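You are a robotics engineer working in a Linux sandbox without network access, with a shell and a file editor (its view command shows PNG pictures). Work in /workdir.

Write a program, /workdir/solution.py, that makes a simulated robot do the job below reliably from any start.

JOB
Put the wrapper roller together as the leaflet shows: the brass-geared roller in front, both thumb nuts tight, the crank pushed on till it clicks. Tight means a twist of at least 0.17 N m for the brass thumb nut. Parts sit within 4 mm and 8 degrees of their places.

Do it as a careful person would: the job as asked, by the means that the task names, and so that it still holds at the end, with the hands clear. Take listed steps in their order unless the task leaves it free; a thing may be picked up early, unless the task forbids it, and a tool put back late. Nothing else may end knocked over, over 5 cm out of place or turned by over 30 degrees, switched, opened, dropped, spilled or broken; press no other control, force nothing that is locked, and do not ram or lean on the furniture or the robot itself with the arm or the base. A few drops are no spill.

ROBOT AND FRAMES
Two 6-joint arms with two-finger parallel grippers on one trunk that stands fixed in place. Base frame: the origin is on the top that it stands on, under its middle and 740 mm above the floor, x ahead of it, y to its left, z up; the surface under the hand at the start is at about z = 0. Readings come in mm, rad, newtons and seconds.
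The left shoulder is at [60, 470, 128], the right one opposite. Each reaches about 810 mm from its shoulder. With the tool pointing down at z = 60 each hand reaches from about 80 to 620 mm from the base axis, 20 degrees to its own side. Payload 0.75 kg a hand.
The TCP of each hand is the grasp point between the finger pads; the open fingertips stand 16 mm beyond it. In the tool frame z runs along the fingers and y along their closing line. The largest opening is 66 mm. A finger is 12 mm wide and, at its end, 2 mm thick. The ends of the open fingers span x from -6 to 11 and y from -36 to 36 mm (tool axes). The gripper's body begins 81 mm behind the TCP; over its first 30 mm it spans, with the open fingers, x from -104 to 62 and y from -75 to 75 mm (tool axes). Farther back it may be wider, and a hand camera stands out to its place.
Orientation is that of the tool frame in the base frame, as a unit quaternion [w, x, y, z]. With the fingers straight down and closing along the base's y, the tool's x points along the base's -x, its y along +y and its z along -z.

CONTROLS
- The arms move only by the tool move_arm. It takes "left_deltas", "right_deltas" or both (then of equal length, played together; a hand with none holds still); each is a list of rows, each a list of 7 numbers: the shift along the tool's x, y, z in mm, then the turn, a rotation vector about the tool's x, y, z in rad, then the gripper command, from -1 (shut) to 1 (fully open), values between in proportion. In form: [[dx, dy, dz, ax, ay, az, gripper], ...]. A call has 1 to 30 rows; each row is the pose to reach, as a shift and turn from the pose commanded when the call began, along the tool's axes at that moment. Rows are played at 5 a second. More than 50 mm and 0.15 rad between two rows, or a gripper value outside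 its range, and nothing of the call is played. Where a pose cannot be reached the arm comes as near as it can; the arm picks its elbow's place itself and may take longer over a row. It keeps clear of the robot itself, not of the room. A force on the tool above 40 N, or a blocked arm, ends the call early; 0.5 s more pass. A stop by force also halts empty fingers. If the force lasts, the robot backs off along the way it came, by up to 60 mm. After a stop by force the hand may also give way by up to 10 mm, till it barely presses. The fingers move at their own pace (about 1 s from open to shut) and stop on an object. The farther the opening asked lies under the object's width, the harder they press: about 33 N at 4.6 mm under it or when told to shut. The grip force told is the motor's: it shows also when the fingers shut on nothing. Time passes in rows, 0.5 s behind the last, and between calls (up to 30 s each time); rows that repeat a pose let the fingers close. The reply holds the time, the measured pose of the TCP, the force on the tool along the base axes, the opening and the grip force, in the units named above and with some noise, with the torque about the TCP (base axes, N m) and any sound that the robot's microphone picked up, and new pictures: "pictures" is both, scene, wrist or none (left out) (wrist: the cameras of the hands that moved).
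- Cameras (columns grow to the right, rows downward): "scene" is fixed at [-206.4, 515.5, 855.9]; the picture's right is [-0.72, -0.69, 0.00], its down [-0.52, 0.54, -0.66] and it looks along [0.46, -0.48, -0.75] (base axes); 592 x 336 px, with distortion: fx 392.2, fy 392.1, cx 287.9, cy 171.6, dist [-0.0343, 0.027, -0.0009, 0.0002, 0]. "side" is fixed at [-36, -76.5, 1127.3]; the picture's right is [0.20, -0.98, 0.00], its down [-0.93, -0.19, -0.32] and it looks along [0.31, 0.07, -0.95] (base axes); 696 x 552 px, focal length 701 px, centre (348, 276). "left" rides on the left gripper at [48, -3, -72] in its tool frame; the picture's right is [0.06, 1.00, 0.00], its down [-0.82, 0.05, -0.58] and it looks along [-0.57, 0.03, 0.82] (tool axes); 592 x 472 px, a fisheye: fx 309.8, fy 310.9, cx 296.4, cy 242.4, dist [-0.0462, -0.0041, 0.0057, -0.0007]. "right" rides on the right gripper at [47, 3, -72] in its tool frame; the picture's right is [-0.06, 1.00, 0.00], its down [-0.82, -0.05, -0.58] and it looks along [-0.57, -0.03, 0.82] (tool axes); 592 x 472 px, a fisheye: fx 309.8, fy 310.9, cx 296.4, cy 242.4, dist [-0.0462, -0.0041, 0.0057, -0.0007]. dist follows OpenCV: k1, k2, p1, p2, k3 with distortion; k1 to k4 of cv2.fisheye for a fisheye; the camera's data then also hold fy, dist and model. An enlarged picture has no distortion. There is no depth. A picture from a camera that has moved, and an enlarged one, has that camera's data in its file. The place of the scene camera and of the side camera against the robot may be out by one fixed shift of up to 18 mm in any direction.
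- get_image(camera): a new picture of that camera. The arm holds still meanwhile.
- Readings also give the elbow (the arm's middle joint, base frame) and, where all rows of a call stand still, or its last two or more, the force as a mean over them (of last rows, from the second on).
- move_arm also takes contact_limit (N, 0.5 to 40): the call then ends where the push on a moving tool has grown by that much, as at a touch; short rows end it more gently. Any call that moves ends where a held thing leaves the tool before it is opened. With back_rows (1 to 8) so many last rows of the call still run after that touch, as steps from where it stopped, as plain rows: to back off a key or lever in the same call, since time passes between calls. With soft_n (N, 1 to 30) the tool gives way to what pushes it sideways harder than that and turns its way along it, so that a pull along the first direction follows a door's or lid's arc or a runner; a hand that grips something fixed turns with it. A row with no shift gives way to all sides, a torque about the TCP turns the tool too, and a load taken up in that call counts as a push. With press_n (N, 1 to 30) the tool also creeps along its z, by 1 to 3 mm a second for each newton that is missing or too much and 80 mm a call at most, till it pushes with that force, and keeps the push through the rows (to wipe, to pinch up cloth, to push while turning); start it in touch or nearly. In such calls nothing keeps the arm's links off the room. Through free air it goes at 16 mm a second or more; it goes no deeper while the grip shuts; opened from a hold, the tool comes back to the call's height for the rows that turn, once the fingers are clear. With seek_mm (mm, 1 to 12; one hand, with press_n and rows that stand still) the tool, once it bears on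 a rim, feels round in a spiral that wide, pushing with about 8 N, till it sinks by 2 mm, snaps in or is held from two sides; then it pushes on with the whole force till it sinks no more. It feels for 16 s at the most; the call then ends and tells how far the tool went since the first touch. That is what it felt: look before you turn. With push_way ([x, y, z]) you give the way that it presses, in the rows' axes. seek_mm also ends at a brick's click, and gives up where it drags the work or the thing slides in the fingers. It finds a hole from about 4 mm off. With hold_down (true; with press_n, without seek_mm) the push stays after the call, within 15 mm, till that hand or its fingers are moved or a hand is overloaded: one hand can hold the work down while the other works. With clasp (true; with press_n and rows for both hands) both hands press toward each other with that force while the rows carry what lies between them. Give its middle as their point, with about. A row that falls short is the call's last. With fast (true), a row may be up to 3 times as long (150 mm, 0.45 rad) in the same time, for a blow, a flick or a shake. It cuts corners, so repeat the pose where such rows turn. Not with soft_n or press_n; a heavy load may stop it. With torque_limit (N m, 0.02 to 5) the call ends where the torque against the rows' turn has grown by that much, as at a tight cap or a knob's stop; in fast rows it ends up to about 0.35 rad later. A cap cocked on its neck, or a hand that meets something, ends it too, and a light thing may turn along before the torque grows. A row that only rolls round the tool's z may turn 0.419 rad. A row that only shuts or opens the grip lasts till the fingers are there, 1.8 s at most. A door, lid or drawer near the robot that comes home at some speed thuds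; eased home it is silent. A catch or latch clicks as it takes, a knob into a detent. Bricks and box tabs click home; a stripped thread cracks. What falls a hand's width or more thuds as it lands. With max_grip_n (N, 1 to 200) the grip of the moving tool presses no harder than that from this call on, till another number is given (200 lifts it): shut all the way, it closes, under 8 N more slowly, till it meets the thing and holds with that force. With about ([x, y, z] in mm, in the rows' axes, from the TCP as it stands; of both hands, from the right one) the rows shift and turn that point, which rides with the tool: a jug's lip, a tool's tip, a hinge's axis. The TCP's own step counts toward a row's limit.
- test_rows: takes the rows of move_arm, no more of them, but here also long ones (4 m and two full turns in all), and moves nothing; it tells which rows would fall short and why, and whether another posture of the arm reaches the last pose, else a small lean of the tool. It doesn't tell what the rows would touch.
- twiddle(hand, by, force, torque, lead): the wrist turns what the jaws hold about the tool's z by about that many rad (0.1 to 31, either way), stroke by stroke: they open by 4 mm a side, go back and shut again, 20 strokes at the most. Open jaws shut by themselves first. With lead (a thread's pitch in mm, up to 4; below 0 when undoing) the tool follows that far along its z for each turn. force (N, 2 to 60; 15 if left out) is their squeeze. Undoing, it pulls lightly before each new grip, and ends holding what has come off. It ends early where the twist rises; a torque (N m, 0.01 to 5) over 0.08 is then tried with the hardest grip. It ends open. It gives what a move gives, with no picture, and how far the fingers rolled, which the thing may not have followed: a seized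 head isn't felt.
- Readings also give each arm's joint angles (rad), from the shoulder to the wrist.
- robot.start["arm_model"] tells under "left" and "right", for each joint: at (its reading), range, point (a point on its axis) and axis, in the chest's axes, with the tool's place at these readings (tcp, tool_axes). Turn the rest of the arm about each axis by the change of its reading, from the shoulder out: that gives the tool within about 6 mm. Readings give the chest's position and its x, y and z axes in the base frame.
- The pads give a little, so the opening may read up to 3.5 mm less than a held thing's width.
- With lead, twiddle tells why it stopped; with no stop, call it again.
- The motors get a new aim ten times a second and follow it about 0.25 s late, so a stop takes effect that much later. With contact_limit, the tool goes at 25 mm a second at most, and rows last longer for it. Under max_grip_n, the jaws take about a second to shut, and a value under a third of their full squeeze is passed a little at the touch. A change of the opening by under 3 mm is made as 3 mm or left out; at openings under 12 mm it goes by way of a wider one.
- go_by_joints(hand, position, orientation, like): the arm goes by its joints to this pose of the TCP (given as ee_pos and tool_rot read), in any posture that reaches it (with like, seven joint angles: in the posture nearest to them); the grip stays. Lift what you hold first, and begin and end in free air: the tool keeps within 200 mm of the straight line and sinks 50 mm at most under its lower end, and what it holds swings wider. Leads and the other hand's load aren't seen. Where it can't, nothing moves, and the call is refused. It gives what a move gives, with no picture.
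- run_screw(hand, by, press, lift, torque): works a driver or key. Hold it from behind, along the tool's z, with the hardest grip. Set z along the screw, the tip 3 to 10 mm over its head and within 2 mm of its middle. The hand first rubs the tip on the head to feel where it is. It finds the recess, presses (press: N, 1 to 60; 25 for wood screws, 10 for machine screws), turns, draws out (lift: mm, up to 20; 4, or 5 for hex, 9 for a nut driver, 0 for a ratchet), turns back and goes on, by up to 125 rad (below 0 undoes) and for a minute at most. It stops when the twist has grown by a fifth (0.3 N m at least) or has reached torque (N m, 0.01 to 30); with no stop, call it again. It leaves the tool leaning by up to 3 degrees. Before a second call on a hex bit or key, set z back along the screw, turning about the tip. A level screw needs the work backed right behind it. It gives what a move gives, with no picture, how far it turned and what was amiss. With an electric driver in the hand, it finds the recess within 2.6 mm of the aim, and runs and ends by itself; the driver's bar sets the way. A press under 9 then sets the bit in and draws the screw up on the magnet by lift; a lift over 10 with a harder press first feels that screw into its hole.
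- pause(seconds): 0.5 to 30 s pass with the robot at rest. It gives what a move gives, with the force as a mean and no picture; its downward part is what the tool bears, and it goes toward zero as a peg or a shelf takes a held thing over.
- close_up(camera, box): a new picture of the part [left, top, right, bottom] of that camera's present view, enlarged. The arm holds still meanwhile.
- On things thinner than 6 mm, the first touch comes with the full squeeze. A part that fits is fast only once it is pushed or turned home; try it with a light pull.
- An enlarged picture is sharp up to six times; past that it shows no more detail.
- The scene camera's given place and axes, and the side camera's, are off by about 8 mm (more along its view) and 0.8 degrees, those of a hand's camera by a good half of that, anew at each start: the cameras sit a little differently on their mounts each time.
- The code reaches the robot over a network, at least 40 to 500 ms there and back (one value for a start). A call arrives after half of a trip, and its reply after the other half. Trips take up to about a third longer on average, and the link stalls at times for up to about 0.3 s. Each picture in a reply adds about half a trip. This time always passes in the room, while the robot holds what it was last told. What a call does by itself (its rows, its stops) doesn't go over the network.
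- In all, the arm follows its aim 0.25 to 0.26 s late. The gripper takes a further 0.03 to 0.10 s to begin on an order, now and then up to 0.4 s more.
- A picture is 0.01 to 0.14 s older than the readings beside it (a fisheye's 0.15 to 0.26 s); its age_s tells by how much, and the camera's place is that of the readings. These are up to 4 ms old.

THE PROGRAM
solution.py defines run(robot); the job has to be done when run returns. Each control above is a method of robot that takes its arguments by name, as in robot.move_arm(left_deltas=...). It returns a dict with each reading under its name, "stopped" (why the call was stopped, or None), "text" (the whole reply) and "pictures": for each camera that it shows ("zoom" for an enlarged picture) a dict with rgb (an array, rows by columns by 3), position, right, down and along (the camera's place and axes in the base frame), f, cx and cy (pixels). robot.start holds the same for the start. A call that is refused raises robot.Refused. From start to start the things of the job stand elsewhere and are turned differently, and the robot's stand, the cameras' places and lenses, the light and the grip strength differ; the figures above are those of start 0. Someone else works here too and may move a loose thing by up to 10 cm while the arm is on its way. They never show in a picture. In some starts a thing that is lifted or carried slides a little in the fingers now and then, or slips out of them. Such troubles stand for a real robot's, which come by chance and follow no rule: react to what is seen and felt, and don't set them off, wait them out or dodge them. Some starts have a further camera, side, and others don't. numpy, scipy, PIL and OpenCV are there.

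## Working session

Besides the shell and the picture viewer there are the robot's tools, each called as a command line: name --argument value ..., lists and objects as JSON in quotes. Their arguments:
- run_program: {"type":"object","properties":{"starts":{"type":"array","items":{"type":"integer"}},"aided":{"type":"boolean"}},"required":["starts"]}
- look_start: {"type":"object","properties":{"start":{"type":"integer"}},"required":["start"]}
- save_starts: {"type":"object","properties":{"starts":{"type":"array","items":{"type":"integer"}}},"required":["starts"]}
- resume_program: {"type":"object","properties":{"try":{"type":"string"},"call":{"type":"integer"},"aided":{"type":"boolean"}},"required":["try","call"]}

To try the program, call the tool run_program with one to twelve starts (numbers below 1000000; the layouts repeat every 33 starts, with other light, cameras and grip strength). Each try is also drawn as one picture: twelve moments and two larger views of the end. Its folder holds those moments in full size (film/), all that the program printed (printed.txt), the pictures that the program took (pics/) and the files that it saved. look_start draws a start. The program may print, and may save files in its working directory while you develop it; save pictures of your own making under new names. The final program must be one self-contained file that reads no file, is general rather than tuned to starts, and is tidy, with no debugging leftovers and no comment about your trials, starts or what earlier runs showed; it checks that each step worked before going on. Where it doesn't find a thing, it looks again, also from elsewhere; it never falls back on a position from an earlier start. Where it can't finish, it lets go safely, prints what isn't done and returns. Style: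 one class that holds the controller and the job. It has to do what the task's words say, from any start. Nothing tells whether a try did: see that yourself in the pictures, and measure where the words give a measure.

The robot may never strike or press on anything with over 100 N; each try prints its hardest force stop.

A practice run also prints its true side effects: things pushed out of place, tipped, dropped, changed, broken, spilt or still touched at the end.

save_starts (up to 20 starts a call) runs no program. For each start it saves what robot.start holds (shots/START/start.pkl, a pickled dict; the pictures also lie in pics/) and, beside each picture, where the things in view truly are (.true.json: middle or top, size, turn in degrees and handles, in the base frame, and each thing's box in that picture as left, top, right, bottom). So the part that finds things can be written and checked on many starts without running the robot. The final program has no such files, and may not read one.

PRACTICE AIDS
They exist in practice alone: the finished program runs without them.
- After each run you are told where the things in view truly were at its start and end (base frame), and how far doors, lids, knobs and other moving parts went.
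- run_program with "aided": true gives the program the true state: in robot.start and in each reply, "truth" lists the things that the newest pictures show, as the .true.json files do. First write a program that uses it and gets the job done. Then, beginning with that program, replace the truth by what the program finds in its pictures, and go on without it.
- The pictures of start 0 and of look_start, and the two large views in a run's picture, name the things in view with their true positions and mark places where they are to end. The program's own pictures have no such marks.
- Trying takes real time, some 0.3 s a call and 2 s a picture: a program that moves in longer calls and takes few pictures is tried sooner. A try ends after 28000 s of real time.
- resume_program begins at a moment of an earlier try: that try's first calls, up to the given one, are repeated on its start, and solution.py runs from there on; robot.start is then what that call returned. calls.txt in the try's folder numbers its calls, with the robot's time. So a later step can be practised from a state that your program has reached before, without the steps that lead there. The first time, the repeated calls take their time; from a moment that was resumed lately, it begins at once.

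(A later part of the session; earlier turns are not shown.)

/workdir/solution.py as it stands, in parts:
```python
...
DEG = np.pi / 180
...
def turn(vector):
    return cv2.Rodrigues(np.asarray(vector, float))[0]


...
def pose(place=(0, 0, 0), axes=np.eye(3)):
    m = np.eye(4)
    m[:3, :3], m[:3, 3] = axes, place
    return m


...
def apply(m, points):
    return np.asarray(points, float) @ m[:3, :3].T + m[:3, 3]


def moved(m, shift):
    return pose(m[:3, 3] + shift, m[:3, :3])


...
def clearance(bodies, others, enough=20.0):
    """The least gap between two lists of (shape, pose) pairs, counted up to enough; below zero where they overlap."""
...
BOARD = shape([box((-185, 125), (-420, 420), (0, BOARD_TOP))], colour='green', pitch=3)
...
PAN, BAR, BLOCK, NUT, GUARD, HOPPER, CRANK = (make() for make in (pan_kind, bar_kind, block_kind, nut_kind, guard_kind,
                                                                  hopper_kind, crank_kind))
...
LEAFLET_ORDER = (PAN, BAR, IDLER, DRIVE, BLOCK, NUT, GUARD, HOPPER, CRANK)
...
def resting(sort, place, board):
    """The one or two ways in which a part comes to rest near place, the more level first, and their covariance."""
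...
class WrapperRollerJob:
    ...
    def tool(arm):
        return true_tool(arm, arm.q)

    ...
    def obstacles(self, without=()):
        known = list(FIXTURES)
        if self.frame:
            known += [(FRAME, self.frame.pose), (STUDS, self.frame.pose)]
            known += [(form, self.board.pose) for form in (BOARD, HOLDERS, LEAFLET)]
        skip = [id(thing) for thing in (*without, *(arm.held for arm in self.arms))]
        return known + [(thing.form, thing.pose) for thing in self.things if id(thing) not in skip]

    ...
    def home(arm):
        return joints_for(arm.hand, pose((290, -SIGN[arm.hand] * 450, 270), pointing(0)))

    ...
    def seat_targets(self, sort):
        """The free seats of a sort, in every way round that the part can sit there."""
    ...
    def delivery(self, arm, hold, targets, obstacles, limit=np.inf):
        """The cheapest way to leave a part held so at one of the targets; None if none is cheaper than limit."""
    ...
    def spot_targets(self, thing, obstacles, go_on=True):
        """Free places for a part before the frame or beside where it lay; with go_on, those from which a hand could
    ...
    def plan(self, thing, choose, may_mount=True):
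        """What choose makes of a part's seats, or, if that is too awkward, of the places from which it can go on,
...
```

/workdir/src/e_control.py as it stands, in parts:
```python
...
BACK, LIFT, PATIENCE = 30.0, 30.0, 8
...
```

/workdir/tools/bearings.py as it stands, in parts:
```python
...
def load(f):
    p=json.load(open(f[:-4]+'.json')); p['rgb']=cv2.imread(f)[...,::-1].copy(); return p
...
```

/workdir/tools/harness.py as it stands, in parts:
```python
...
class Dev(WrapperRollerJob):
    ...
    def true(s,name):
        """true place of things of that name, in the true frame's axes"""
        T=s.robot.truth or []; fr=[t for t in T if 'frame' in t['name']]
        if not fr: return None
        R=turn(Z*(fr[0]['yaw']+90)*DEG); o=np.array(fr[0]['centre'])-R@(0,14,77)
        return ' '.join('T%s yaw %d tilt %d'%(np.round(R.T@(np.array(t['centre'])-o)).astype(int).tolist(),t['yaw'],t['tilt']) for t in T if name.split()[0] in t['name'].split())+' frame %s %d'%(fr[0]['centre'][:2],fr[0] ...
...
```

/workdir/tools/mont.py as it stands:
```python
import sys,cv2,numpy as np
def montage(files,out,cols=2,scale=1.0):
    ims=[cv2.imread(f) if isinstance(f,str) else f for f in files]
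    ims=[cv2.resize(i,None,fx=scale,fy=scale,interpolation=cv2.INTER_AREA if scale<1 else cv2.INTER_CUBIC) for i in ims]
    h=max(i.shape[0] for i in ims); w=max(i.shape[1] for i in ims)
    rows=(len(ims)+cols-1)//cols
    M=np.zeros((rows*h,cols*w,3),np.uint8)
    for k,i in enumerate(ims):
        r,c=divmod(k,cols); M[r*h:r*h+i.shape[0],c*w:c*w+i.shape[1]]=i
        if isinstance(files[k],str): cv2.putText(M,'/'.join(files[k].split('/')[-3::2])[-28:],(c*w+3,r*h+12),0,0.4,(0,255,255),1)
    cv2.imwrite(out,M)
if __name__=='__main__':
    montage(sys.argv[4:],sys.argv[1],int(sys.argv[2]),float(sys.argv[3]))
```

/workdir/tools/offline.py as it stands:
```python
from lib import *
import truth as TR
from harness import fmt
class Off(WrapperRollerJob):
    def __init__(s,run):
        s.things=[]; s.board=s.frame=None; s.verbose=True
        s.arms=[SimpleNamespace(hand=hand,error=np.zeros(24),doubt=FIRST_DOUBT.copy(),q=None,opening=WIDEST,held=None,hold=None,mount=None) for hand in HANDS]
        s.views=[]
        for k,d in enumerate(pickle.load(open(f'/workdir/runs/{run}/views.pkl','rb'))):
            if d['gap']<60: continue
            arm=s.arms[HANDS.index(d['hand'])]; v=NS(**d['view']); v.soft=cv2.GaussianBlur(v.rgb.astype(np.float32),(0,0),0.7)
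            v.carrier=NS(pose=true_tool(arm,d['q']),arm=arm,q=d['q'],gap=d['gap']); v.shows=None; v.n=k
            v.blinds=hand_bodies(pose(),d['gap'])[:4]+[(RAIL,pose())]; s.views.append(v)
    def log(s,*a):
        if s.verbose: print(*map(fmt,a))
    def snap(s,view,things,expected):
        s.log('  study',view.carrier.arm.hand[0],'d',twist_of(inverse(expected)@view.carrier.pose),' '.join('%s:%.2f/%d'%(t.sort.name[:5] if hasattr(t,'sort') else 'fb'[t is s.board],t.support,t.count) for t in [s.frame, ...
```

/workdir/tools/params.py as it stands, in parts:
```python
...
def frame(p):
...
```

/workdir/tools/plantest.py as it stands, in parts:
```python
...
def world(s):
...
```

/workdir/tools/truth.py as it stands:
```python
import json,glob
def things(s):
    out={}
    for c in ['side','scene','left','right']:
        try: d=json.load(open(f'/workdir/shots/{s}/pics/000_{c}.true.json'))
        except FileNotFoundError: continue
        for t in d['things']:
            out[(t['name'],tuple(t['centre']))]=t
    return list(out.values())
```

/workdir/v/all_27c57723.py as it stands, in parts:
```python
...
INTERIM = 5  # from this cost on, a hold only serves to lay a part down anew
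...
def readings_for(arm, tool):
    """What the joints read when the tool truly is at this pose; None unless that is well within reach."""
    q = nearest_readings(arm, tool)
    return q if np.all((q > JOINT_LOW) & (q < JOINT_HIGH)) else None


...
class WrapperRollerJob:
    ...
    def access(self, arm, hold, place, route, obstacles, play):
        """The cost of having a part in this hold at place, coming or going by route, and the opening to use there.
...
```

```bash
cd /workdir && P=runs/063_start468/pics; ls $P | grep png | sed -n '40,70p' | tr '\n' ' '; sed -n 236,262p runs/063_start468/calls.txt | tr '\n' ';'; cat tools/losttest.py; grep -n "^TABLE\|^SURVEY\|^SPOTS\|^BOARD\|^LEAFLET\|^FIXTURES\|^MIDDLE" -A1 solution.py; sed -n 276,392p solution.py
```

```text
225_right.png 230_left.png 231_right.png 246_left.png 247_right.png 253_left.png 264_left.png 267_left.png 271_left.png 275_left.png 278_left.png 281_left.png 284_left.png 288_right.png 292_right.png 295_right.png 298_right.png 303_left.png 306_left.png 309_left.png 312_left.png 316_right.png 320_right.png 323_right.png 326_right.png 331_left.png 334_left.png 337_left.png 340_left.png 344_right.png 348_right.png 236 358.2 s pause;237 358.3 s get_image;238 371.5 s move_arm;239 372.6 s pause;240 372.6 s get_image;241 374.5 s move_arm;242 375.6 s pause;243 375.6 s get_image;244 379.5 s move_arm;245 380.5 s pause;246 380.6 s get_image;247 383.4 s move_arm;248 384.5 s pause;249 384.6 s get_image;250 386.8 s move_arm;251 389.5 s move_arm;252 390.6 s pause;253 390.6 s get_image;254 392.5 s move_arm;255 393.5 s pause;256 393.6 s get_image;257 396.4 s move_arm;258 397.4 s pause;259 397.5 s get_image;260 399.9 s move_arm;261 401.0 s pause;262 401.1 s get_image;"""losttest.py run mark sortprefix x y look1 look2 .."""
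import sys; sys.path.insert(0,'/workdir/tools')
from frommark import *
run,n,name,x,y=sys.argv[1:6]; s=job(run,int(n)); sort=[k for k in LEAFLET_ORDER if k.name.startswith(name)][0]
d=glob.glob('/workdir/runs/%s*'%run)[0]; S={x['n']:x for x in pickle.load(open(d+'/dev.pkl','rb'))['snaps']}
views=[snapview(d,S[int(k)])[0] for k in sys.argv[6:]]
s.things=[t for t in s.things if t.sort is not sort or t.seat is not None]
for a in s.arms: a.held=None
k=len(s.things); t0=time.process_time(); m=np.array([float(x),float(y)])
s.take_stock(views,(m-190,m+190),sort)
for t in s.things[k:]: print('FOUND',t.sort.name,t.propped,fmt(apply(t.pose,t.form.centre)),fmt(t.pose),t.seat is not None,'%.2f'%t.merit)
print('%.0fs'%(time.process_time()-t0))
194:BOARD_TOP, FRAME_FLOOR, CHEEK_TOP, STUD_TOP = 8.0, 20.0, 123.0, 146.0
195-STUD_Y, THREAD, ROLLER_X, ROLLER_Z, BAR_X, BAR_Z, HUB_LENGTH = 90.0, 5.9, 15.6, 98.0, 38.1, 105.0, 27.0
--
236:BOARD = shape([box((-185, 125), (-420, 420), (0, BOARD_TOP))], colour='green', pitch=3)
237-HOLDERS = shape(holder_solids(), pitch=4)
238:LEAFLET = shape([prism([(123, 0), (330, 0), (240, 270), (205, 270)], (-230, 290))], pitch=15)
239-FINGER_ENDS = {side: shape(finger_solids(side)[:1], colour='dark', pitch=0.7) for side in BOTH}
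--
388:LEAFLET_ORDER = (PAN, BAR, IDLER, DRIVE, BLOCK, NUT, GUARD, HOPPER, CRANK)
389-SEARCH_ORDER = (HOPPER, BLOCK, DRIVE, IDLER, NUT, CRANK, PAN, GUARD, BAR)
--
856:FIXTURES = [(POLE, pose())] + [(ARM_FOOT, pose(SHOULDER[hand] * (1, 1, 0))) for hand in HANDS]
857-
--
914:SURVEY = [((370, 120), -55), ((210, 110), -80), ((470, 330), -20), ((240, 330), -45)]
915:TABLE, MIDDLE = ((20, -600), (680, 600)), ((200, -250), (600, 250))
916:SPOTS = [(x, y) for x in (-135, -165, -105, -240) for y in (0, 50, -50, 100, -100)]
917-BACK, LIFT, PATIENCE = 30.0, 30.0, 8


def kind(name, form, holds, seats, alike, tumbles, route, slack, **particulars):
    """A sort of part.

    alike are the turns that leave it as it was, tumbles are those by which it may come to rest, on its feet.
    It comes to a seat by way of the offsets in route, within slack mm of them, turned by one of turns and then by
    poise, and may be let go up to drop mm short of it; swing is the cost of a radian of that turn. The opened fingers
    first go up by rise mm, lest they drag a neighbour along. It counts as seated within leeway mm. spin is the axis of
    a round one, tints are the colours of its solids, twins the turns after which it looks the same from above."""
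    holds = [SimpleNamespace(tool=flip @ hold.tool, width=hold.width, cost=hold.cost)
             for hold in holds for flip in alike]
    rests = [pose(axes=turn(np.asarray(tumble) * DEG)) for tumble in tumbles]
    usual = dict(feet=form.probes, turns=alike, poise=pose(), drop=0, rise=0, swing=0, leeway=3.4, spin=None,
                 tints=[form.colour] * len(form.solids), twins=[pose()])
    return SimpleNamespace(name=name, form=form, bulk=shape([form.corners], pitch=3), holds=holds, alike=alike,
                           rests=[moved(rest, -Z * lowest(form, rest)) for rest in rests],
                           seats=[pose(seat) for seat in seats], route=np.array(route, float), slack=slack,
                           **{**usual, **particulars})


def pan_kind():
    form = shape([np.vstack([rounded(49.5, 75.5, 7, 19.3), rounded(48.5, 74.5, 7, 0)])])
    holds = [hold for y in (0, 15, -15, 30, -30)
             for hold in grasps((49, y, 20), X, -Z, 13, 2, fan(30, 10), abs(y) / 30)]
    return kind('pan', form, holds, [(-0.5, 0, FRAME_FLOOR + 0.7)], HALF_TURNS[:2], [0 * X], [(-112, 0, 40), 15 * Z],
                1.3, drop=6, tints=['pale'])


def bar_kind():
    form = shape([box((-4.1, 4.1), (-102, 102), (-15, 15))], colour='pale')
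    holds = [hold for y in (0, 20, -20, 40, -40) for hold in grasps((0, y, 15), X, -Z, 19, 8, fan(45), abs(y) / 60)]
    holds += [hold for y in (0, 25, -25, 55, -55, 90, -90)
              for hold in grasps((4, y, 0), Z, -X, 6.5, 30, fan(30), 1 + abs(y) / 40)]
    return kind('bar', form, holds, [(s * BAR_X, 0, BAR_Z) for s in BOTH], HALF_TURNS, [0 * X, 90 * Y],
                [40 * Z], 1.0, drop=15, leeway=2.5)


def roller_kind(name, end, x, gear_colour):
    form = shape([barrel(1, [(-75.5, 14), (-74.5, 15), (74.5, 15), (75.5, 14)]),
                  barrel(1, [(end, 5), (-75.5, 5)], sides=24), barrel(1, [(75.5, 5), (106, 5)], sides=24),
                  barrel(1, [(106, 16), (115, 16)])])
    holds = [hold for y in (5, 20, -10) for hold in grasps((0, y, 0), X, -Z, 5.5, 30, fan(40, 10), abs(y - 5) / 30)]
    return kind(name, form, holds, [(x, 0, ROLLER_Z)], HALF_TURNS[:1], [0 * X], [40 * Z], 1.2, drop=30, rise=8,
                turns=turns_about(Y, fan(30)), spin=Y, tints=['pale', None, None, gear_colour],
                feet=barrel(1, [(-75, 16.7), (75, 16.7)], sides=31))


def block_kind():
    legs = [prism([(s * 10.9, 19.2), (s * 20.5, 19.2), (s * 20.5, 1.5), (s * 18.5, 0), (s * 12.9, 0), (s * 10.9, 1.5)],
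                  (-10, 10)) for s in BOTH]
    form = shape([box((-46, 46), (-10, 10), (19.2, 29))] + legs, [(ring(2, 29, 3.7, sides=16), Z)], 'blue')
    holds = [hold for x in (0, 15, -15) for hold in grasps((x, 0, 29), Y, -Z, 9, 20, fan(30), abs(x) / 60)]
    holds += [hold for x in (34, -34) for hold in grasps((x, 10, 24.1), Z, -Y, 13, 10, fan(45), 1)]
    holds += [hold for lean in (40, 50) for hold in grasps((0, 0, 9), X, turn(X * lean * DEG) @ Z, 4, 41, [0], INTERIM)]
    return kind('block', form, holds, [(0, s * STUD_Y, CHEEK_TOP - 18.6) for s in BOTH], HALF_TURNS[:2],
                [0 * X, 90 * X, 180 * X], [31 * Z], 0.7, drop=12)


def nut_kind():
    form = shape([barrel(2, [(5, 11.6), (18, 11.6)]), barrel(2, [(0, 7.6), (5, 7.6)])],
                 [(ring(2, 18, 3.1, sides=16), Z)], pitch=1)
    holds = [SimpleNamespace(tool=pose(11 * Z, turn(X * np.pi) @ turn(Y * lean * DEG)) @ pose(-9 * Z), width=23,
                             cost=abs(lean) / 8) for lean in (0, 4, -4, 8, -8, 13, -13)]
    holds += [hold for lean in (40, 50, 90, 130, 140)
              for hold in grasps((0, 0, 11.5), Y, turn(Y * lean * DEG) @ -Z, 4.5, 23, [0], 3 if lean < 60 else INTERIM)]
    return kind('nut', form, holds, [(0, s * STUD_Y, CHEEK_TOP + 10.2 + THREAD) for s in BOTH],
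                turns_about(Z, range(0, 360, 30)), [0 * X, 90 * X, 180 * X], [14 * Z], 0.6, drop=3, spin=Z,
                tints=['yellow', 'yellow'])


def guard_kind():
    form = shape([box((-42, 42), (10, 12), (0, 100)), box((-40, 40), (-12, 10), (98, 100))]
                 + [box((s * 40, s * 42), (-12, 10), (0, 100)) for s in BOTH], colour='pale')
    holds = [hold for x in (38, -38) for hold in grasps((x, 0, 100), Y, -Z, 10, 24, fan(45))]
    holds += [hold for s in BOTH for hold in grasps((s * 41, -12, 50), X, Y, 16, 2, fan(60), 2)]
    return kind('guard', form, holds, [(0, 115.5, FRAME_FLOOR)], HALF_TURNS[:1],
                [0 * X, -90 * X, 90 * X, 90 * Y, -90 * Y], [(0, 18, 40), (0, 0.3, 23)], 0.9, drop=12,
                poise=pose(axes=turn(-3.5 * DEG * X)), twins=HALF_TURNS[:2])


def hopper_kind():
    solids = []
    for s in BOTH:
        solids += [box((-47, 47), (s * 73.3, s * 76.5), (8.6, 44)), box((s * 44, s * 47), (-73, 73), (0, 10)),
                   prism([(s * 14.3, 8.6), (s * 17.8, 8.6), (s * 47, 42.4), (s * 43.2, 42.4)], (-73.3, 73.3))]
    slope = unit((29, 0, 33.8))
    holds = [hold for y in (0, 20, -20)
             for hold in grasps((45.1, y, 42.4), np.cross(slope, Y), -slope, 20, 3, fan(45), abs(y) / 40)]
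    return kind('hopper', shape(solids, colour='yellow'), holds, [(0, 0, 111.4)], HALF_TURNS[:2], [0 * X],
                [48 * Z, 18 * Z], 1.2)


def crank_kind():
    form = shape([barrel(1, [(-HUB_LENGTH, 11), (0, 11)]), box((-6.5, 6.5), (-26.7, -22.5), (-61.5, -8)),
                  barrel(1, [(-85, 9), (-84, 10), (-27.7, 10), (-26.7, 9)], (0, 0, -57))])
    lever = [(shape(form.solids[1:2], pitch=0.7), pose())]
    holds = [hold for s in BOTH for y in (-6, -7.5)
             for hold in grasps((0, y, 0), Z, s * X, 6.5, 22, (15 * s, 20 * s, 25 * s))
             if clearance(hand_bodies(hold.tool, 30), lever) > 1]
    holds += [hold for lean in (40, -40, 50, -50, 60, -60)
              for hold in grasps((0, -62, -57), Z, turn(Z * lean * DEG) @ Y, 4, 20, [0], INTERIM)]
    holds += grasps((0, -85, -57), X, Y, 25, 20, fan(24, 24), INTERIM)
    return kind('crank', form, holds, [(-ROLLER_X, -104, ROLLER_Z)], HALF_TURNS[:1], [-90 * Y, 90 * Y, -66 * X],
                [-26 * Y], 0.7, turns=turns_about(Y, fan(90)), swing=2, spin=Y, tints=['pale', None, 'grey'])


PAN, BAR, BLOCK, NUT, GUARD, HOPPER, CRANK = (make() for make in (pan_kind, bar_kind, block_kind, nut_kind, guard_kind,
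                                                                  hopper_kind, crank_kind))
IDLER, DRIVE = roller_kind('idler', -101.5, ROLLER_X, 'grey'), roller_kind('drive roller', -123.5, -ROLLER_X, 'yellow')
EDGE_HOLDS = [hold for y in (0, 25, -25, 50, -50) for hold in grasps((0, y, 15), X, -Z, 8, 8, fan(45), abs(y) / 60)]
STAND = kind('frame', FRAME, [], [], HALF_TURNS[:1], [0 * X], [], 0)
LEAFLET_ORDER = (PAN, BAR, IDLER, DRIVE, BLOCK, NUT, GUARD, HOPPER, CRANK)
SEARCH_ORDER = (HOPPER, BLOCK, DRIVE, IDLER, NUT, CRANK, PAN, GUARD, BAR)


# ---------------------------------------------------------------- pictures
```

```bash
cd /workdir && cmp solution.py final_061.py && P=runs/063_start468/pics && python3 tools/mont.py v/m.png 2 1.0 $P/253_left.png $P/264_left.png $P/267_left.png $P/271_left.png $P/281_left.png $P/309_left.png; sed -n 215,244p runs/063_start468/calls.txt | tr '\n' ';'
```

```text
215 312.7 s get_image;216 323.7 s move_arm;217 324.5 s move_arm;218 328.7 s move_arm;219 329.8 s pause;220 329.8 s get_image;221 331.5 s move_arm;222 332.3 s move_arm;223 333.1 s move_arm;224 334.3 s move_arm;225 336.1 s move_arm;226 339.1 s move_arm;227 344.2 s move_arm;228 344.9 s move_arm;229 346.0 s pause;230 346.1 s get_image;231 349.7 s move_arm;232 350.8 s pause;233 350.9 s get_image;234 356.1 s move_arm;235 357.1 s move_arm;236 358.2 s pause;237 358.3 s get_image;238 371.5 s move_arm;239 372.6 s pause;240 372.6 s get_image;241 374.5 s move_arm;242 375.6 s pause;243 375.6 s get_image;244 379.5 s move_arm;
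```

View /workdir/v/m.png

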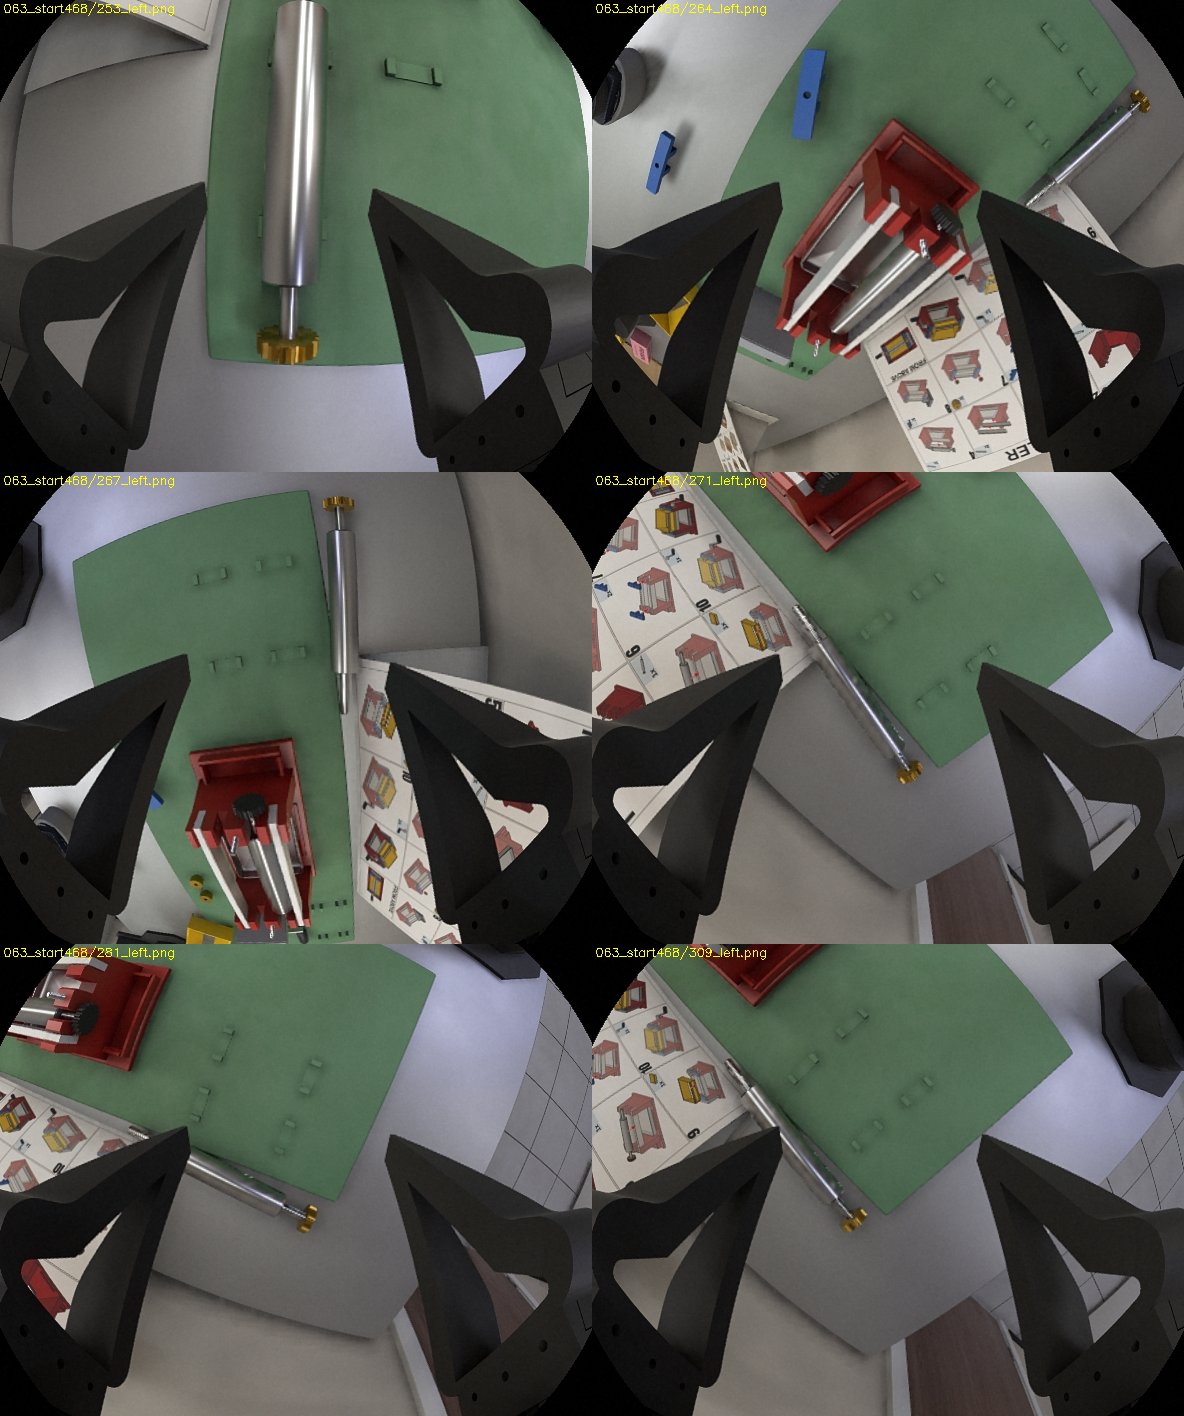

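```bash
cd /workdir && P=runs/063_start470/pics; ls $P | grep png | awk -F_ '$1>430' | sed 's/.png//' | tr '\n' ' ' | cut -c1-1500; echo; cat tools/frommark.py; sed -n 1,60p tools/plantest.py; sed -n 1126,1186p solution.py; sed -n 1490,1500p solution.py
```

```text
438_right 439_left 448_right 449_left 474_right 475_left 480_right 492_right 495_right 498_right 502_right 516_right 517_left 522_right 523_left 534_left 535_right 543_left 554_left 555_right 558_left 559_right 574_left 575_right 579_left 590_left 591_right 605_left 606_right 610_left 621_left 622_right 625_left 626_right 638_left 639_right 643_left 652_left 653_right 667_left 668_right 672_left 681_left 682_right 695_left 696_right 701_left 711_left 712_right 723_left 724_right 728_left 741_left 742_right 755_left 756_right 760_left 772_left 773_right 783_left 784_right 788_left 799_left 800_right 810_left 811_right 816_left 827_left 828_right 839_left 840_right 844_left 854_left 855_right 865_left 866_right 870_left 882_left 883_right 894_left 895_right 900_left 911_left 912_right 922_left 923_right 

"""job(run, n): a Dev job in the state of a mark, without a robot"""
import sys; sys.path.insert(0,'/workdir/tools')
from harness import *
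def job(run,n):
    st=pickle.load(open(glob.glob('/workdir/runs/%s*/mark_%04d.pkl'%(run,n))[0],'rb'))
    s=Dev.__new__(Dev); s.robot=NS(n=n,time=0,truth=None); s.out=sys.stdout; s.snaps=[]; s.traces=[]; s.last_place=None
    K={k.name:k for k in LEAFLET_ORDER}
    s.things=[NS(**{'tight':False,'propped':False,'origin':t['pose'],**t,'sort':K[t['sort']],'form':K[t['sort']].form}) for t in st['things']]
    s.frame=NS(form=FRAME,pose=st['frame'],covariance=st['fcov'],support=0,count=0); s.board=NS(form=BOARD,pose=st['board'],support=0,count=0)
    s.arms=[NS(**{'misses':[],'grasp':NS(width=a.get('width'),cost=0),**a,'held':None if a['held'] is None else s.things[a['held']]}) for a in st['arms']]
    return s
from show import snapview
def survey_of(run):
    """job after bearings, and the survey views"""
    d=glob.glob('/workdir/runs/%s*'%run)[0]; n=int(sorted(glob.glob(d+'/mark_*.pkl'))[0][-8:-4]); s=job(run,n)
    S={x['n']:x for x in pickle.load(open(d+'/dev.pkl','rb'))['snaps'] if x['n']<=n}
    return s,[snapview(d,x)[0] for x in S.values()]
import sys; sys.path.insert(0,'/workdir/tools')
from offline import *
def world(s):
    j=Off.__new__(Off); j.things=[]; j.verbose=False
    j.arms=[NS(hand=hand,error=np.zeros(24),q=None,opening=WIDEST,held=None,hold=None,misses=[]) for hand in HANDS]
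    T=TR.things(s); fr=[t for t in T if 'frame' in t['name']][0]
    o=np.array(fr['centre'])-(0,14,77); j.frame=NS(form=FRAME,pose=pose(o)); j.board=NS(form=BOARD,pose=pose(o))
    K={'pan':PAN,'bar':BAR,'drive':DRIVE,'idler':IDLER,'block':BLOCK,'nut':NUT,'guard':GUARD,'hopper':HOPPER,'crank':CRANK}
    for t in T:
        k=[v for n,v in K.items() if n in t['name'].split()]
        if not k: continue
        k=k[0]; R=turn(Z*(t['yaw']+90)*DEG)
        if k in(DRIVE,IDLER): R=np.eye(3)
        elif k is CRANK: R=turn(-Y*90*DEG)
        elif t['tilt']>60: R=R@turn((Y if k is BAR else X)*90*DEG)
        P=pose(np.array(t['centre'])-R@k.form.centre,R)
        j.things.append(NS(sort=k,form=k.form,pose=P,seat=None,tilt=t['tilt']))
    return j
if __name__=='__main__':
  for s in map(int,sys.argv[1:]):
    j=world(s); out=[]; t0=time.time()
    for sort in LEAFLET_ORDER:
        for th in [t for t in j.things if t.sort is sort]:
            txt=sort.name[:4]+':'
            for leg in range(3):
                th.origin=th.pose; p=j.plan(th,functools.partial(j.choose,th))
                if not p: txt+='FAIL'; break
                tl=p.leave.target.place@p.hold.tool
                txt+='%s%.1f/%d%s '%(p.arm.hand[0],p.cost,np.degrees(np.arccos(-tl[2,2])),'d%d'%p.leave.drop if p.leave.drop else '')
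                th.pose=p.leave.target.place; th.seat=p.leave.target.seat
                if th.seat is not None: break
            if th.seat is None: th.seat=j.seat_targets(sort)[0].seat; th.pose=j.frame.pose@th.seat
            out.append(txt.strip())
    print(s,j.frame.pose[:2,3].astype(int),' | '.join(out),'%.0fs'%(time.time()-t0),flush=True)
    def bodies(self, arm, tool, gap=None, held=True):
        """The hand at a pose, with what it holds."""
        carried = [(arm.held.form, tool @ arm.hold)] if held and arm.held else []
        return hand_bodies(tool, max(arm.gap, arm.opening) if gap is None else gap) + carried

    def obstacles(self, without=()):
        known = list(FIXTURES)
        if self.frame:
            known += [(FRAME, self.frame.pose), (STUDS, self.frame.pose)]
            known += [(form, self.board.pose) for form in (BOARD, HOLDERS, LEAFLET)]
        skip = [id(thing) for thing in (*without, *(arm.held for arm in self.arms))]
        return known + [(thing.form, thing.pose) for thing in self.things if id(thing) not in skip]

    def room_for(self, arm, q, obstacles):
        """The least gap between an arm at these readings and its surroundings."""
        bodies = self.bodies(arm, true_tool(arm, q))
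        links = link_bodies(arm.hand, q + arm.error[JOINTS])
        return min(clearance(bodies, obstacles), min(lowest(*body) for body in bodies),
                   clearance(links, [body for body in obstacles if body is not own_foot(arm.hand)]))

    def raised(self, arm, q, height):
        """Readings with the tool so much higher, and nearer to the shoulder where the reach asks for it."""
        tool = true_tool(arm, q)
        inward = unit((SHOULDER[arm.hand] - tool[:3, 3]) * (1, 1, 0))
        options = (readings_for(arm, moved(tool, Z * height + inward * shift)) for shift in (0, 25, 50, 90, 140))
        return next((option for option in options if option is not None), q)

    def travel(self, arm, goal, margin=12.0):
        """Goes to these readings by the joints, over whatever is in the way."""
        partner = self.other(arm)
        obstacles = self.obstacles() + self.bodies(partner, self.tool(partner)) + link_bodies(partner.hand, partner.q)
        ends = self.room_for(arm, arm.q, obstacles), self.room_for(arm, goal, obstacles)
        best, best_path = -np.inf, None
        heights = sorted(itertools.product((0, 40, 90, 160, 240), repeat=2), key=lambda pair: (max(pair), sum(pair)))
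        for first, second, by_home in [(*pair, home) for home in (False, True) for pair in heights]:
            path = [self.raised(arm, arm.q, first)] * bool(first) + [self.home(arm)] * by_home
            path += [self.raised(arm, goal, second)] * bool(second) + [goal]
            samples = np.vstack([np.linspace(a, b, int(np.abs(b - a).max() / 0.035) + 2)[1:]
                                 for a, b in zip([arm.q] + path, path)])
            worst = np.inf
            for k in np.argsort(np.arange(len(samples)) * 0.618034 % 1):
                needed = min(margin, ends[0] - 1 + 1.5 * k, ends[1] - 1 + 1.5 * (len(samples) - 1 - k))
                worst = min(worst, self.room_for(arm, samples[k], obstacles) - needed)
                if worst < min(best, 0):
                    break
            if worst > best:
                best, best_path = worst, path
            if best >= 0:
                break
        if best < 4 - margin:
            raise RuntimeError(f'no free way for the {arm.hand} arm')
        self.follow(arm, best_path, 0.7 if arm.held else 1.0, learn=0.5)

    @staticmethod
    def home(arm):
        return joints_for(arm.hand, pose((290, -SIGN[arm.hand] * 450, 270), pointing(0)))

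    def park(self, arm):
        if np.abs(arm.q - self.home(arm)).max() > 0.1:
            self.travel(arm, self.home(arm))

            room = clearance([(sort.bulk, place)], others, 30)
            if under.min() < under.max() or room < 10:
                continue
            options = []
            for arm, hold, cost in onward:
                tool = place @ hold.tool
                q = readings_for(arm, tool @ pose(-Z * BACK)) if tool[2, 2] < -0.5 else None
                options += [] if q is None else [(cost + strain(q), arm, hold)]
            options.sort(key=lambda option: option[0])
            if options or not go_on:
                leads_on = functools.cache(functools.partial(can_take, place, options[:3]))
```

```bash
cd /workdir && python3 - <<'EOF'
import json,glob
seen=set()
for f in sorted(glob.glob('shots/*/pics/*.true.json'))+sorted(glob.glob('shots/*/*.true.json')):
    T=json.load(open(f)); T=T if isinstance(T,list) else T.get('things',T)
    fr=[t for t in T if 'frame' in t['name']]; lf=[t for t in T if 'wrapper roller leaflet' in t['name']]
    s=f.split('/')[1]
    if fr and lf and s not in seen and int(s)<33:
        seen.add(s); l=lf[0]
        print(s, round(l['centre'][0]-fr[0]['centre'][0]), round(l['centre'][1]-fr[0]['centre'][1]+14), l['centre'][2], l['size'], l['yaw'], end=' | ')
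EOF
```

```text
0 225 68 133.0 [420.0, 193.0, 265.0] -90.0 | 1 222 0 133.0 [420.0, 193.0, 265.0] -90.0 | 10 222 0 133.0 [420.0, 193.0, 265.0] -90.0 | 11 222 0 133.0 [420.0, 193.0, 265.0] -90.0 | 12 229 4 133.0 [420.0, 193.0, 265.0] -90.0 | 13 225 0 133.0 [420.0, 193.0, 265.0] -90.0 | 14 227 -9 133.0 [420.0, 193.0, 265.0] -89.0 | 15 226 8 133.0 [420.0, 193.0, 265.0] -89.0 | 17 222 0 133.0 [420.0, 193.0, 265.0] -90.0 | 18 222 0 133.0 [420.0, 193.0, 265.0] -90.0 | 21 222 0 133.0 [420.0, 193.0, 265.0] -90.0 | 22 222 0 133.0 [420.0, 193.0, 265.0] -90.0 | 23 222 0 133.0 [420.0, 193.0, 265.0] -90.0 | 24 230 -7 133.0 [420.0, 193.0, 265.0] -90.0 | 25 226 16 133.0 [420.0, 193.0, 265.0] -90.0 | 26 230 19 133.0 [420.0, 193.0, 265.0] -90.0 | 27 222 0 133.0 [420.0, 193.0, 265.0] -90.0 | 28 222 0 133.0 [420.0, 193.0, 265.0] -90.0 | 29 224 13 133.0 [420.0, 193.0, 265.0] -90.0 | 3 222 0 133.0 [420.0, 193.0, 265.0] -90.0 | 31 222 0 133.0 [420.0, 193.0, 265.0] -90.0 | 32 226 -10 133.0 [420.0, 193.0, 265.0] -89.0 | 5 222 0 133.0 [420.0, 193.0, 265.0] -90.0 | 7 222 0 133.0 [420.0, 193.0, 265.0] -90.0 | 9 229 2 133.0 [420.0, 193.0, 265.0] -90.0 | 
```

```bash
cd /workdir && P=runs/063_start470/pics && python3 tools/mont.py v/m.png 3 0.62 $P/543_left.png $P/554_left.png $P/558_left.png $P/574_left.png $P/579_left.png $P/610_left.png $P/643_left.png $P/672_left.png $P/701_left.png; python3 - <<'EOF'
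import json,numpy as np
for n in (543,579,610,643,672,701,728,760,788,816,844,870,900):
    j=json.load(open('/workdir/runs/063_start470/pics/%d_left.json'%n))
    print(n,np.round(j['position']),np.round(j['along'],2),np.round(j['right'],2))
EOF
```

```text
543 [207.   1. 162.] [ 0.1  -0.02 -0.99] [ 0.01 -1.    0.02]
579 [180.  77. 168.] [ 0.07 -0.07 -1.  ] [-0.5  -0.86  0.02]
610 [180.  79. 168.] [ 0.07 -0.07 -0.99] [-0.5  -0.87  0.03]
643 [182.  76. 166.] [ 0.07 -0.06 -1.  ] [-0.49 -0.87  0.02]
672 [181.  77. 164.] [ 0.06 -0.07 -1.  ] [-0.5  -0.87  0.03]
701 [180.  78. 165.] [ 0.07 -0.07 -1.  ] [-0.5  -0.87  0.02]
728 [179.  78. 165.] [ 0.06 -0.07 -1.  ] [-0.5  -0.87  0.03]
760 [179.  78. 169.] [ 0.08 -0.07 -0.99] [-0.5  -0.87  0.02]
788 [181.  76. 166.] [ 0.07 -0.07 -1.  ] [-0.5  -0.87  0.02]
816 [179.  78. 168.] [ 0.07 -0.07 -1.  ] [-0.5  -0.87  0.03]
844 [178.  77. 168.] [ 0.07 -0.07 -0.99] [-0.5  -0.86  0.03]
870 [179.  76. 168.] [ 0.07 -0.07 -1.  ] [-0.49 -0.87  0.02]
900 [180.  78. 168.] [ 0.06 -0.07 -1.  ] [-0.5  -0.87  0.03]
```

View /workdir/v/m.png

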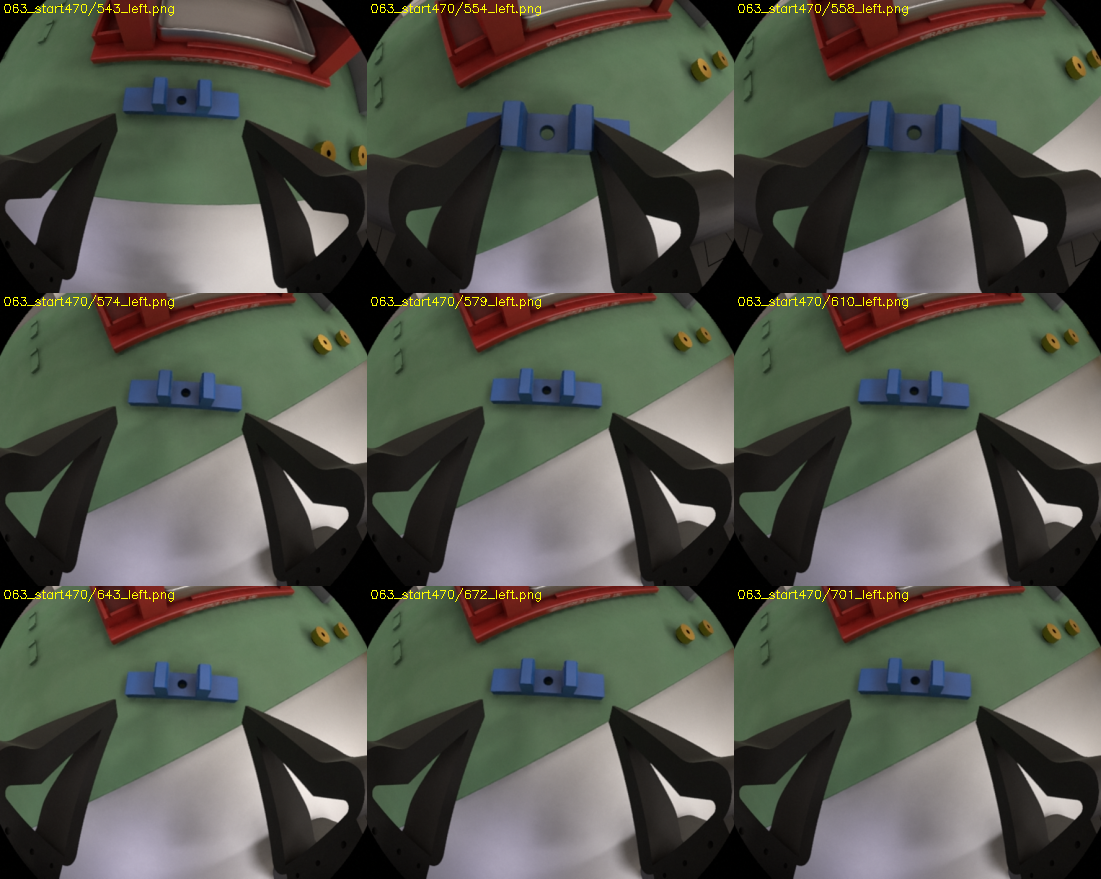

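```bash
cd /workdir && nproc && cp -r src src_061 && cat > tools/droptest.py <<'EOF'
"""droptest.py sortprefix n seed : plans from random dropped poses till the part is seated"""
import sys; sys.path.insert(0,'/workdir/tools')
from plantest import *
from multiprocessing import Pool
def staged(s,sort,k):
    j=world(s)
    if hasattr(lib_ns:=sys.modules['lib'],'leaflet_shape'): j.leaflet=lib_ns.leaflet_shape(*lib_ns.LEAFLET_SPAN)
    for so in LEAFLET_ORDER:
        ths=[t for t in j.things if t.sort is so]
        if so is sort: ths,th=ths[:k],ths[k]
        for t in ths:
            seat=j.seat_targets(so)[-1].seat if so in(BLOCK,NUT,BAR) else so.seats[0]
            t.seat=seat; t.pose=j.frame.pose@seat
        if so is sort: break
    for t in j.things: t.been=[]; t.propped=False
    return j,th
def play(j,th,legs=6):
    txt=''
    for leg in range(legs):
        th.origin=th.pose; p=j.plan(th,functools.partial(j.choose,th))
        if not p: return 'FAIL',txt
        th.been.append(th.pose)
        th.pose=p.leave.target.place; th.seat=p.leave.target.seat
        txt+='%s%.1f>%s '%(p.arm.hand[0],p.cost,'seat' if th.seat is not None else '(%d,%d,up%s)'%(*apply(th.pose,th.form.centre)[:2],np.round(th.pose[2,:3]).astype(int).tolist()))
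        if th.seat is not None: return 'ok',txt
    return 'LOOP',txt
def case(a):
    name,seed=a; sort=[k for k in LEAFLET_ORDER if k.name.startswith(name)][0]; r=np.random.default_rng(seed)
    s=int(r.choice([0,8,13,8,1,10])); j,th=staged(s,sort,int(r.integers(len(sort.seats)))); home=apply(th.pose,th.form.centre)
    while True:
        u=r.uniform(0,0.9); xy=home[:2]*(1-u)+j.frame.pose[:2,3]*u+r.normal(0,45,2)
        k=int(r.integers(len(sort.rests))); yaw=r.uniform(0,360) if sort.spin is None or sort in(NUT,CRANK) else r.normal(0,25)
        P=pose((*xy,0),turn(Z*yaw*DEG))@sort.rests[k]; P=moved(P,np.r_[xy-apply(P,sort.form.centre)[:2],0])
        P=resting(sort,P,j.board)[0][0]
        if clearance([(sort.form,P)],[b for b in j.obstacles([th]) if b[0] is not BOARD])>0: break
    th.pose=P; t0=time.process_time(); res,txt=play(j,th)
    return name,res,'s%d seed%d f%s at(%d,%d) rest%d yaw%d: %s %.0fs'%(s,seed,j.frame.pose[:2,3].astype(int),*xy,k,yaw,txt,time.process_time()-t0)
if __name__=='__main__':
    names=sys.argv[1].split(','); n=int(sys.argv[2]); s0=int(sys.argv[3]); cnt={}
    with Pool(int(os.environ.get('J',os.cpu_count()))) as P:
        for name,res,txt in P.imap_unordered(case,[(nm,s0+k) for nm in names for k in range(n)]):
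            cnt.setdefault(name,[]).append(res)
            if res!='ok' or os.environ.get('V'): print(name,res,txt[:230],flush=True)
    print({k:'%d/%d'%(v.count('ok'),len(v)) for k,v in cnt.items()})
EOF
cat > /tmp/b470.py <<'EOF'
import sys; sys.path.insert(0,'/workdir/tools')
from droptest import *
j,th=staged(8,BLOCK,1); print([ (t.sort.name,t.pose[:3,3].round()) for t in j.things if t.sort is BLOCK])
P=pose((230,51,0),turn(Z*60*DEG))@BLOCK.rests[2]; th.pose=resting(BLOCK,P,j.board)[0][0]; th.origin=th.pose
obs=j.obstacles([th]); seats=j.seat_targets(BLOCK)
for arm in j.arms:
    print(arm.hand,[(round(h.cost,1),tuple(np.round(h.tool[:3,2],1)),round(l.cost,1)) for h in BLOCK.holds if abs(h.tool[1,2])>0.5 for l in [j.delivery(arm,h,seats,obs)] if l])
T=j.spot_targets(th,obs); import collections
print(collections.Counter((tuple(np.round(t.place[2,:3]).astype(int).tolist()),t.leads_on()) for t in T))
print(play(j,th,3))
EOF
head -20 tools/offline.py; sed -n 256,274p solution.py; grep -n "INTERIM" solution.py | head -3; export OMP_NUM_THREADS=1; python3 /tmp/b470.py
```

```text
2
from lib import *
import truth as TR
from harness import fmt
class Off(WrapperRollerJob):
    def __init__(s,run):
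        s.things=[]; s.board=s.frame=None; s.verbose=True
        s.arms=[SimpleNamespace(hand=hand,error=np.zeros(24),doubt=FIRST_DOUBT.copy(),q=None,opening=WIDEST,held=None,hold=None,mount=None) for hand in HANDS]
        s.views=[]
        for k,d in enumerate(pickle.load(open(f'/workdir/runs/{run}/views.pkl','rb'))):
            if d['gap']<60: continue
            arm=s.arms[HANDS.index(d['hand'])]; v=NS(**d['view']); v.soft=cv2.GaussianBlur(v.rgb.astype(np.float32),(0,0),0.7)
            v.carrier=NS(pose=true_tool(arm,d['q']),arm=arm,q=d['q'],gap=d['gap']); v.shows=None; v.n=k
            v.blinds=hand_bodies(pose(),d['gap'])[:4]+[(RAIL,pose())]; s.views.append(v)
    def log(s,*a):
        if s.verbose: print(*map(fmt,a))
    def snap(s,view,things,expected):
        s.log('  study',view.carrier.arm.hand[0],'d',twist_of(inverse(expected)@view.carrier.pose),' '.join('%s:%.2f/%d'%(t.sort.name[:5] if hasattr(t,'sort') else 'fb'[t is s.board],t.support,t.count) for t in [s.frame,s.board,*things]))


def grasps(point, closing, toward, depth, width, leans, cost=0.0):
    """Tool poses on a part: the fingertips go depth beyond point, leaning by so many degrees about the closing line."""
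    found = []
    for lean, side in itertools.product(leans, BOTH):
        z, y = turn(unit(closing) * lean * DEG) @ unit(toward), side * unit(closing)
        x = np.cross(y, z)
        tip = point + unit(toward) * (depth - 5 * abs(np.sin(lean * DEG)))
        found.append(SimpleNamespace(tool=pose(tip - FINGER_TIP * z - PAD_X * x, np.c_[x, y, z]), width=width,
                                     cost=cost + abs(lean) / 40))
    return found


def fan(most, stride=15):
    return np.arange(-most, most + 1, stride)


def turns_about(axis, degrees):
254:INTERIM = 5  # from this cost on, a hold only serves to lay a part down anew
330:    holds += [hold for lean in (40, 50) for hold in grasps((0, 0, 9), X, turn(X * lean * DEG) @ Z, 4, 41, [0], INTERIM)]
341:              for hold in grasps((0, 0, 11.5), Y, turn(Y * lean * DEG) @ -Z, 4.5, 23, [0], 3 if lean < 60 else INTERIM)]
[('block', array([ 365., -140.,  104.])), ('block', array([ 128., -232.,    0.]))]
left [(np.float64(1.4), (np.float64(-0.3), np.float64(-1.0), np.float64(0.0)), np.float64(3.1)), (np.float64(1.4), (np.float64(0.3), np.float64(1.0), np.float64(0.0)), np.float64(3.1)), (np.float64(1.0), (np.float64(0.0), np.float64(-1.0), np.float64(0.0)), np.float64(3.1)), (np.float64(1.0), (np.float64(0.0), np.float64(1.0), np.float64(0.0)), np.float64(3.1)), (np.float64(1.0), (np.float64(0.0), np.float64(-1.0), np.float64(0.0)), np.float64(3.1)), (np.float64(1.0), (np.float64(0.0), np.float64(1.0), np.float64(0.0)), np.float64(3.1)), (np.float64(1.4), (np.float64(0.3), np.float64(-1.0), np.float64(0.0)), np.float64(3.6)), (np.float64(1.4), (np.float64(-0.3), np.float64(1.0), np.float64(0.0)), np.float64(3.6)), (np.float64(1.4), (np.float64(0.3), np.float64(-1.0), np.float64(0.0)), np.float64(3.4)), (np.float64(1.4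), (np.float64(-0.3), np.float64(1.0), np.float64(0.0)), np.float64(3.4)), (np.float64(1.8), (np.float64(-0.5), np.float64(-0.9), np.float64(0.0)), np.float64(3.2)), (np.float64(1.8), (np.float64(0.5), np.float64(0.9), np.float64(0.0)), np.float64(3.2)), (np.float64(1.8), (np.float64(-0.5), np.float64(-0.9), np.float64(0.0)), np.float64(3.2)), (np.float64(1.8), (np.float64(0.5), np.float64(0.9), np.float64(0.0)), np.float64(3.2)), (np.float64(1.4), (np.float64(-0.3), np.float64(-1.0), np.float64(0.0)), np.float64(3.2)), (np.float64(1.4), (np.float64(0.3), np.float64(1.0), np.float64(0.0)), np.float64(3.2)), (np.float64(1.4), (np.float64(-0.3), np.float64(-1.0), np.float64(0.0)), np.float64(3.2)), (np.float64(1.4), (np.float64(0.3), np.float64(1.0), np.float64(0.0)), np.float64(3.2)), (np.float64(1.0), (np.float64(0.0), np.float64(-1.0), np.float64(0.0)), np.float64(3.1)), (np.float64(1.0), (np.float64(0.0), np.float64(1.0), np.float64(0.0)), np.float64(3.1)), (np.float64(1.0), (np.float64(0.0), np.float64(-1.0), np.float64(0.0)), np.float64(3.1)), (np.float64(1.0), (np.float64(0.0), np.float64(1.0), np.float64(0.0)), np.float64(3.1))]
right []
Counter({((0, 0, 1), True): 104, ((0, 1, 0), True): 95, ((0, 0, 1), False): 12, ((0, 1, 0), False): 12})
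('LOOP', 'l5.0>(230,50,up[0, 0, -1]) l5.0>(230,50,up[0, 0, -1]) l5.0>(230,50,up[0, 0, -1]) ')
```

```bash
cd /workdir && cat > /tmp/b470.py <<'EOF'
import sys; sys.path.insert(0,'/workdir/tools')
from droptest import *
import collections
j,th=staged(8,BLOCK,1)
P=pose((230,51,0),turn(Z*60*DEG))@BLOCK.rests[2]; th.pose=resting(BLOCK,P,j.board)[0][0]; th.origin=th.pose
obs=j.obstacles([th]); T=[t for t in j.spot_targets(th,obs) if t.place[2,1]>0.9]
for arm in j.arms:
  for h in BLOCK.holds:
    if h.cost<INTERIM: continue
    a=j.access(arm,h,th.pose,[LIFT*Z],obs,(24,16,10))[0]
    c=collections.Counter()
    for t in T:
        tool=t.place@h.tool
        if tool[2,2]>0: c['up']+=1; continue
        if readings_for(arm,tool) is None: c['reach']+=1; continue
        x=j.access(arm,h,t.place,t.route,obs,(14,8,5))[0]
        c['ok' if x<np.inf else 'blocked']+=1
    print(arm.hand,np.round(h.tool[:3,2],2),np.round(h.tool[:3,1]),'take %.1f'%a,dict(c))
EOF
OMP_NUM_THREADS=1 python3 /tmp/b470.py
```

```text
left [ 0.   -0.64  0.77] [1. 0. 0.] take inf {'blocked': 37, 'reach': 45, 'ok': 25}
left [0.   0.64 0.77] [-1.  0.  0.] take 0.0 {'up': 107}
left [ 0.   -0.64  0.77] [-1.  0.  0.] take inf {'blocked': 62, 'reach': 45}
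left [0.   0.64 0.77] [ 1. -0.  0.] take 0.0 {'up': 107}
left [ 0.   -0.77  0.64] [1. 0. 0.] take inf {'ok': 35, 'reach': 36, 'blocked': 36}
left [0.   0.77 0.64] [-1.  0.  0.] take 0.0 {'up': 107}
left [ 0.   -0.77  0.64] [-1.  0.  0.] take inf {'ok': 34, 'reach': 35, 'blocked': 38}
left [0.   0.77 0.64] [ 1. -0.  0.] take 0.0 {'up': 107}
right [ 0.   -0.64  0.77] [1. 0. 0.] take inf {'blocked': 39, 'reach': 33, 'ok': 35}
right [0.   0.64 0.77] [-1.  0.  0.] take inf {'up': 107}
right [ 0.   -0.64  0.77] [-1.  0.  0.] take inf {'blocked': 75, 'reach': 32}
right [0.   0.64 0.77] [ 1. -0.  0.] take inf {'up': 107}
right [ 0.   -0.77  0.64] [1. 0. 0.] take inf {'ok': 47, 'blocked': 36, 'reach': 24}
right [0.   0.77 0.64] [-1.  0.  0.] take inf {'up': 107}
right [ 0.   -0.77  0.64] [-1.  0.  0.] take inf {'ok': 43, 'blocked': 42, 'reach': 22}
right [0.   0.77 0.64] [ 1. -0.  0.] take inf {'up': 107}
```

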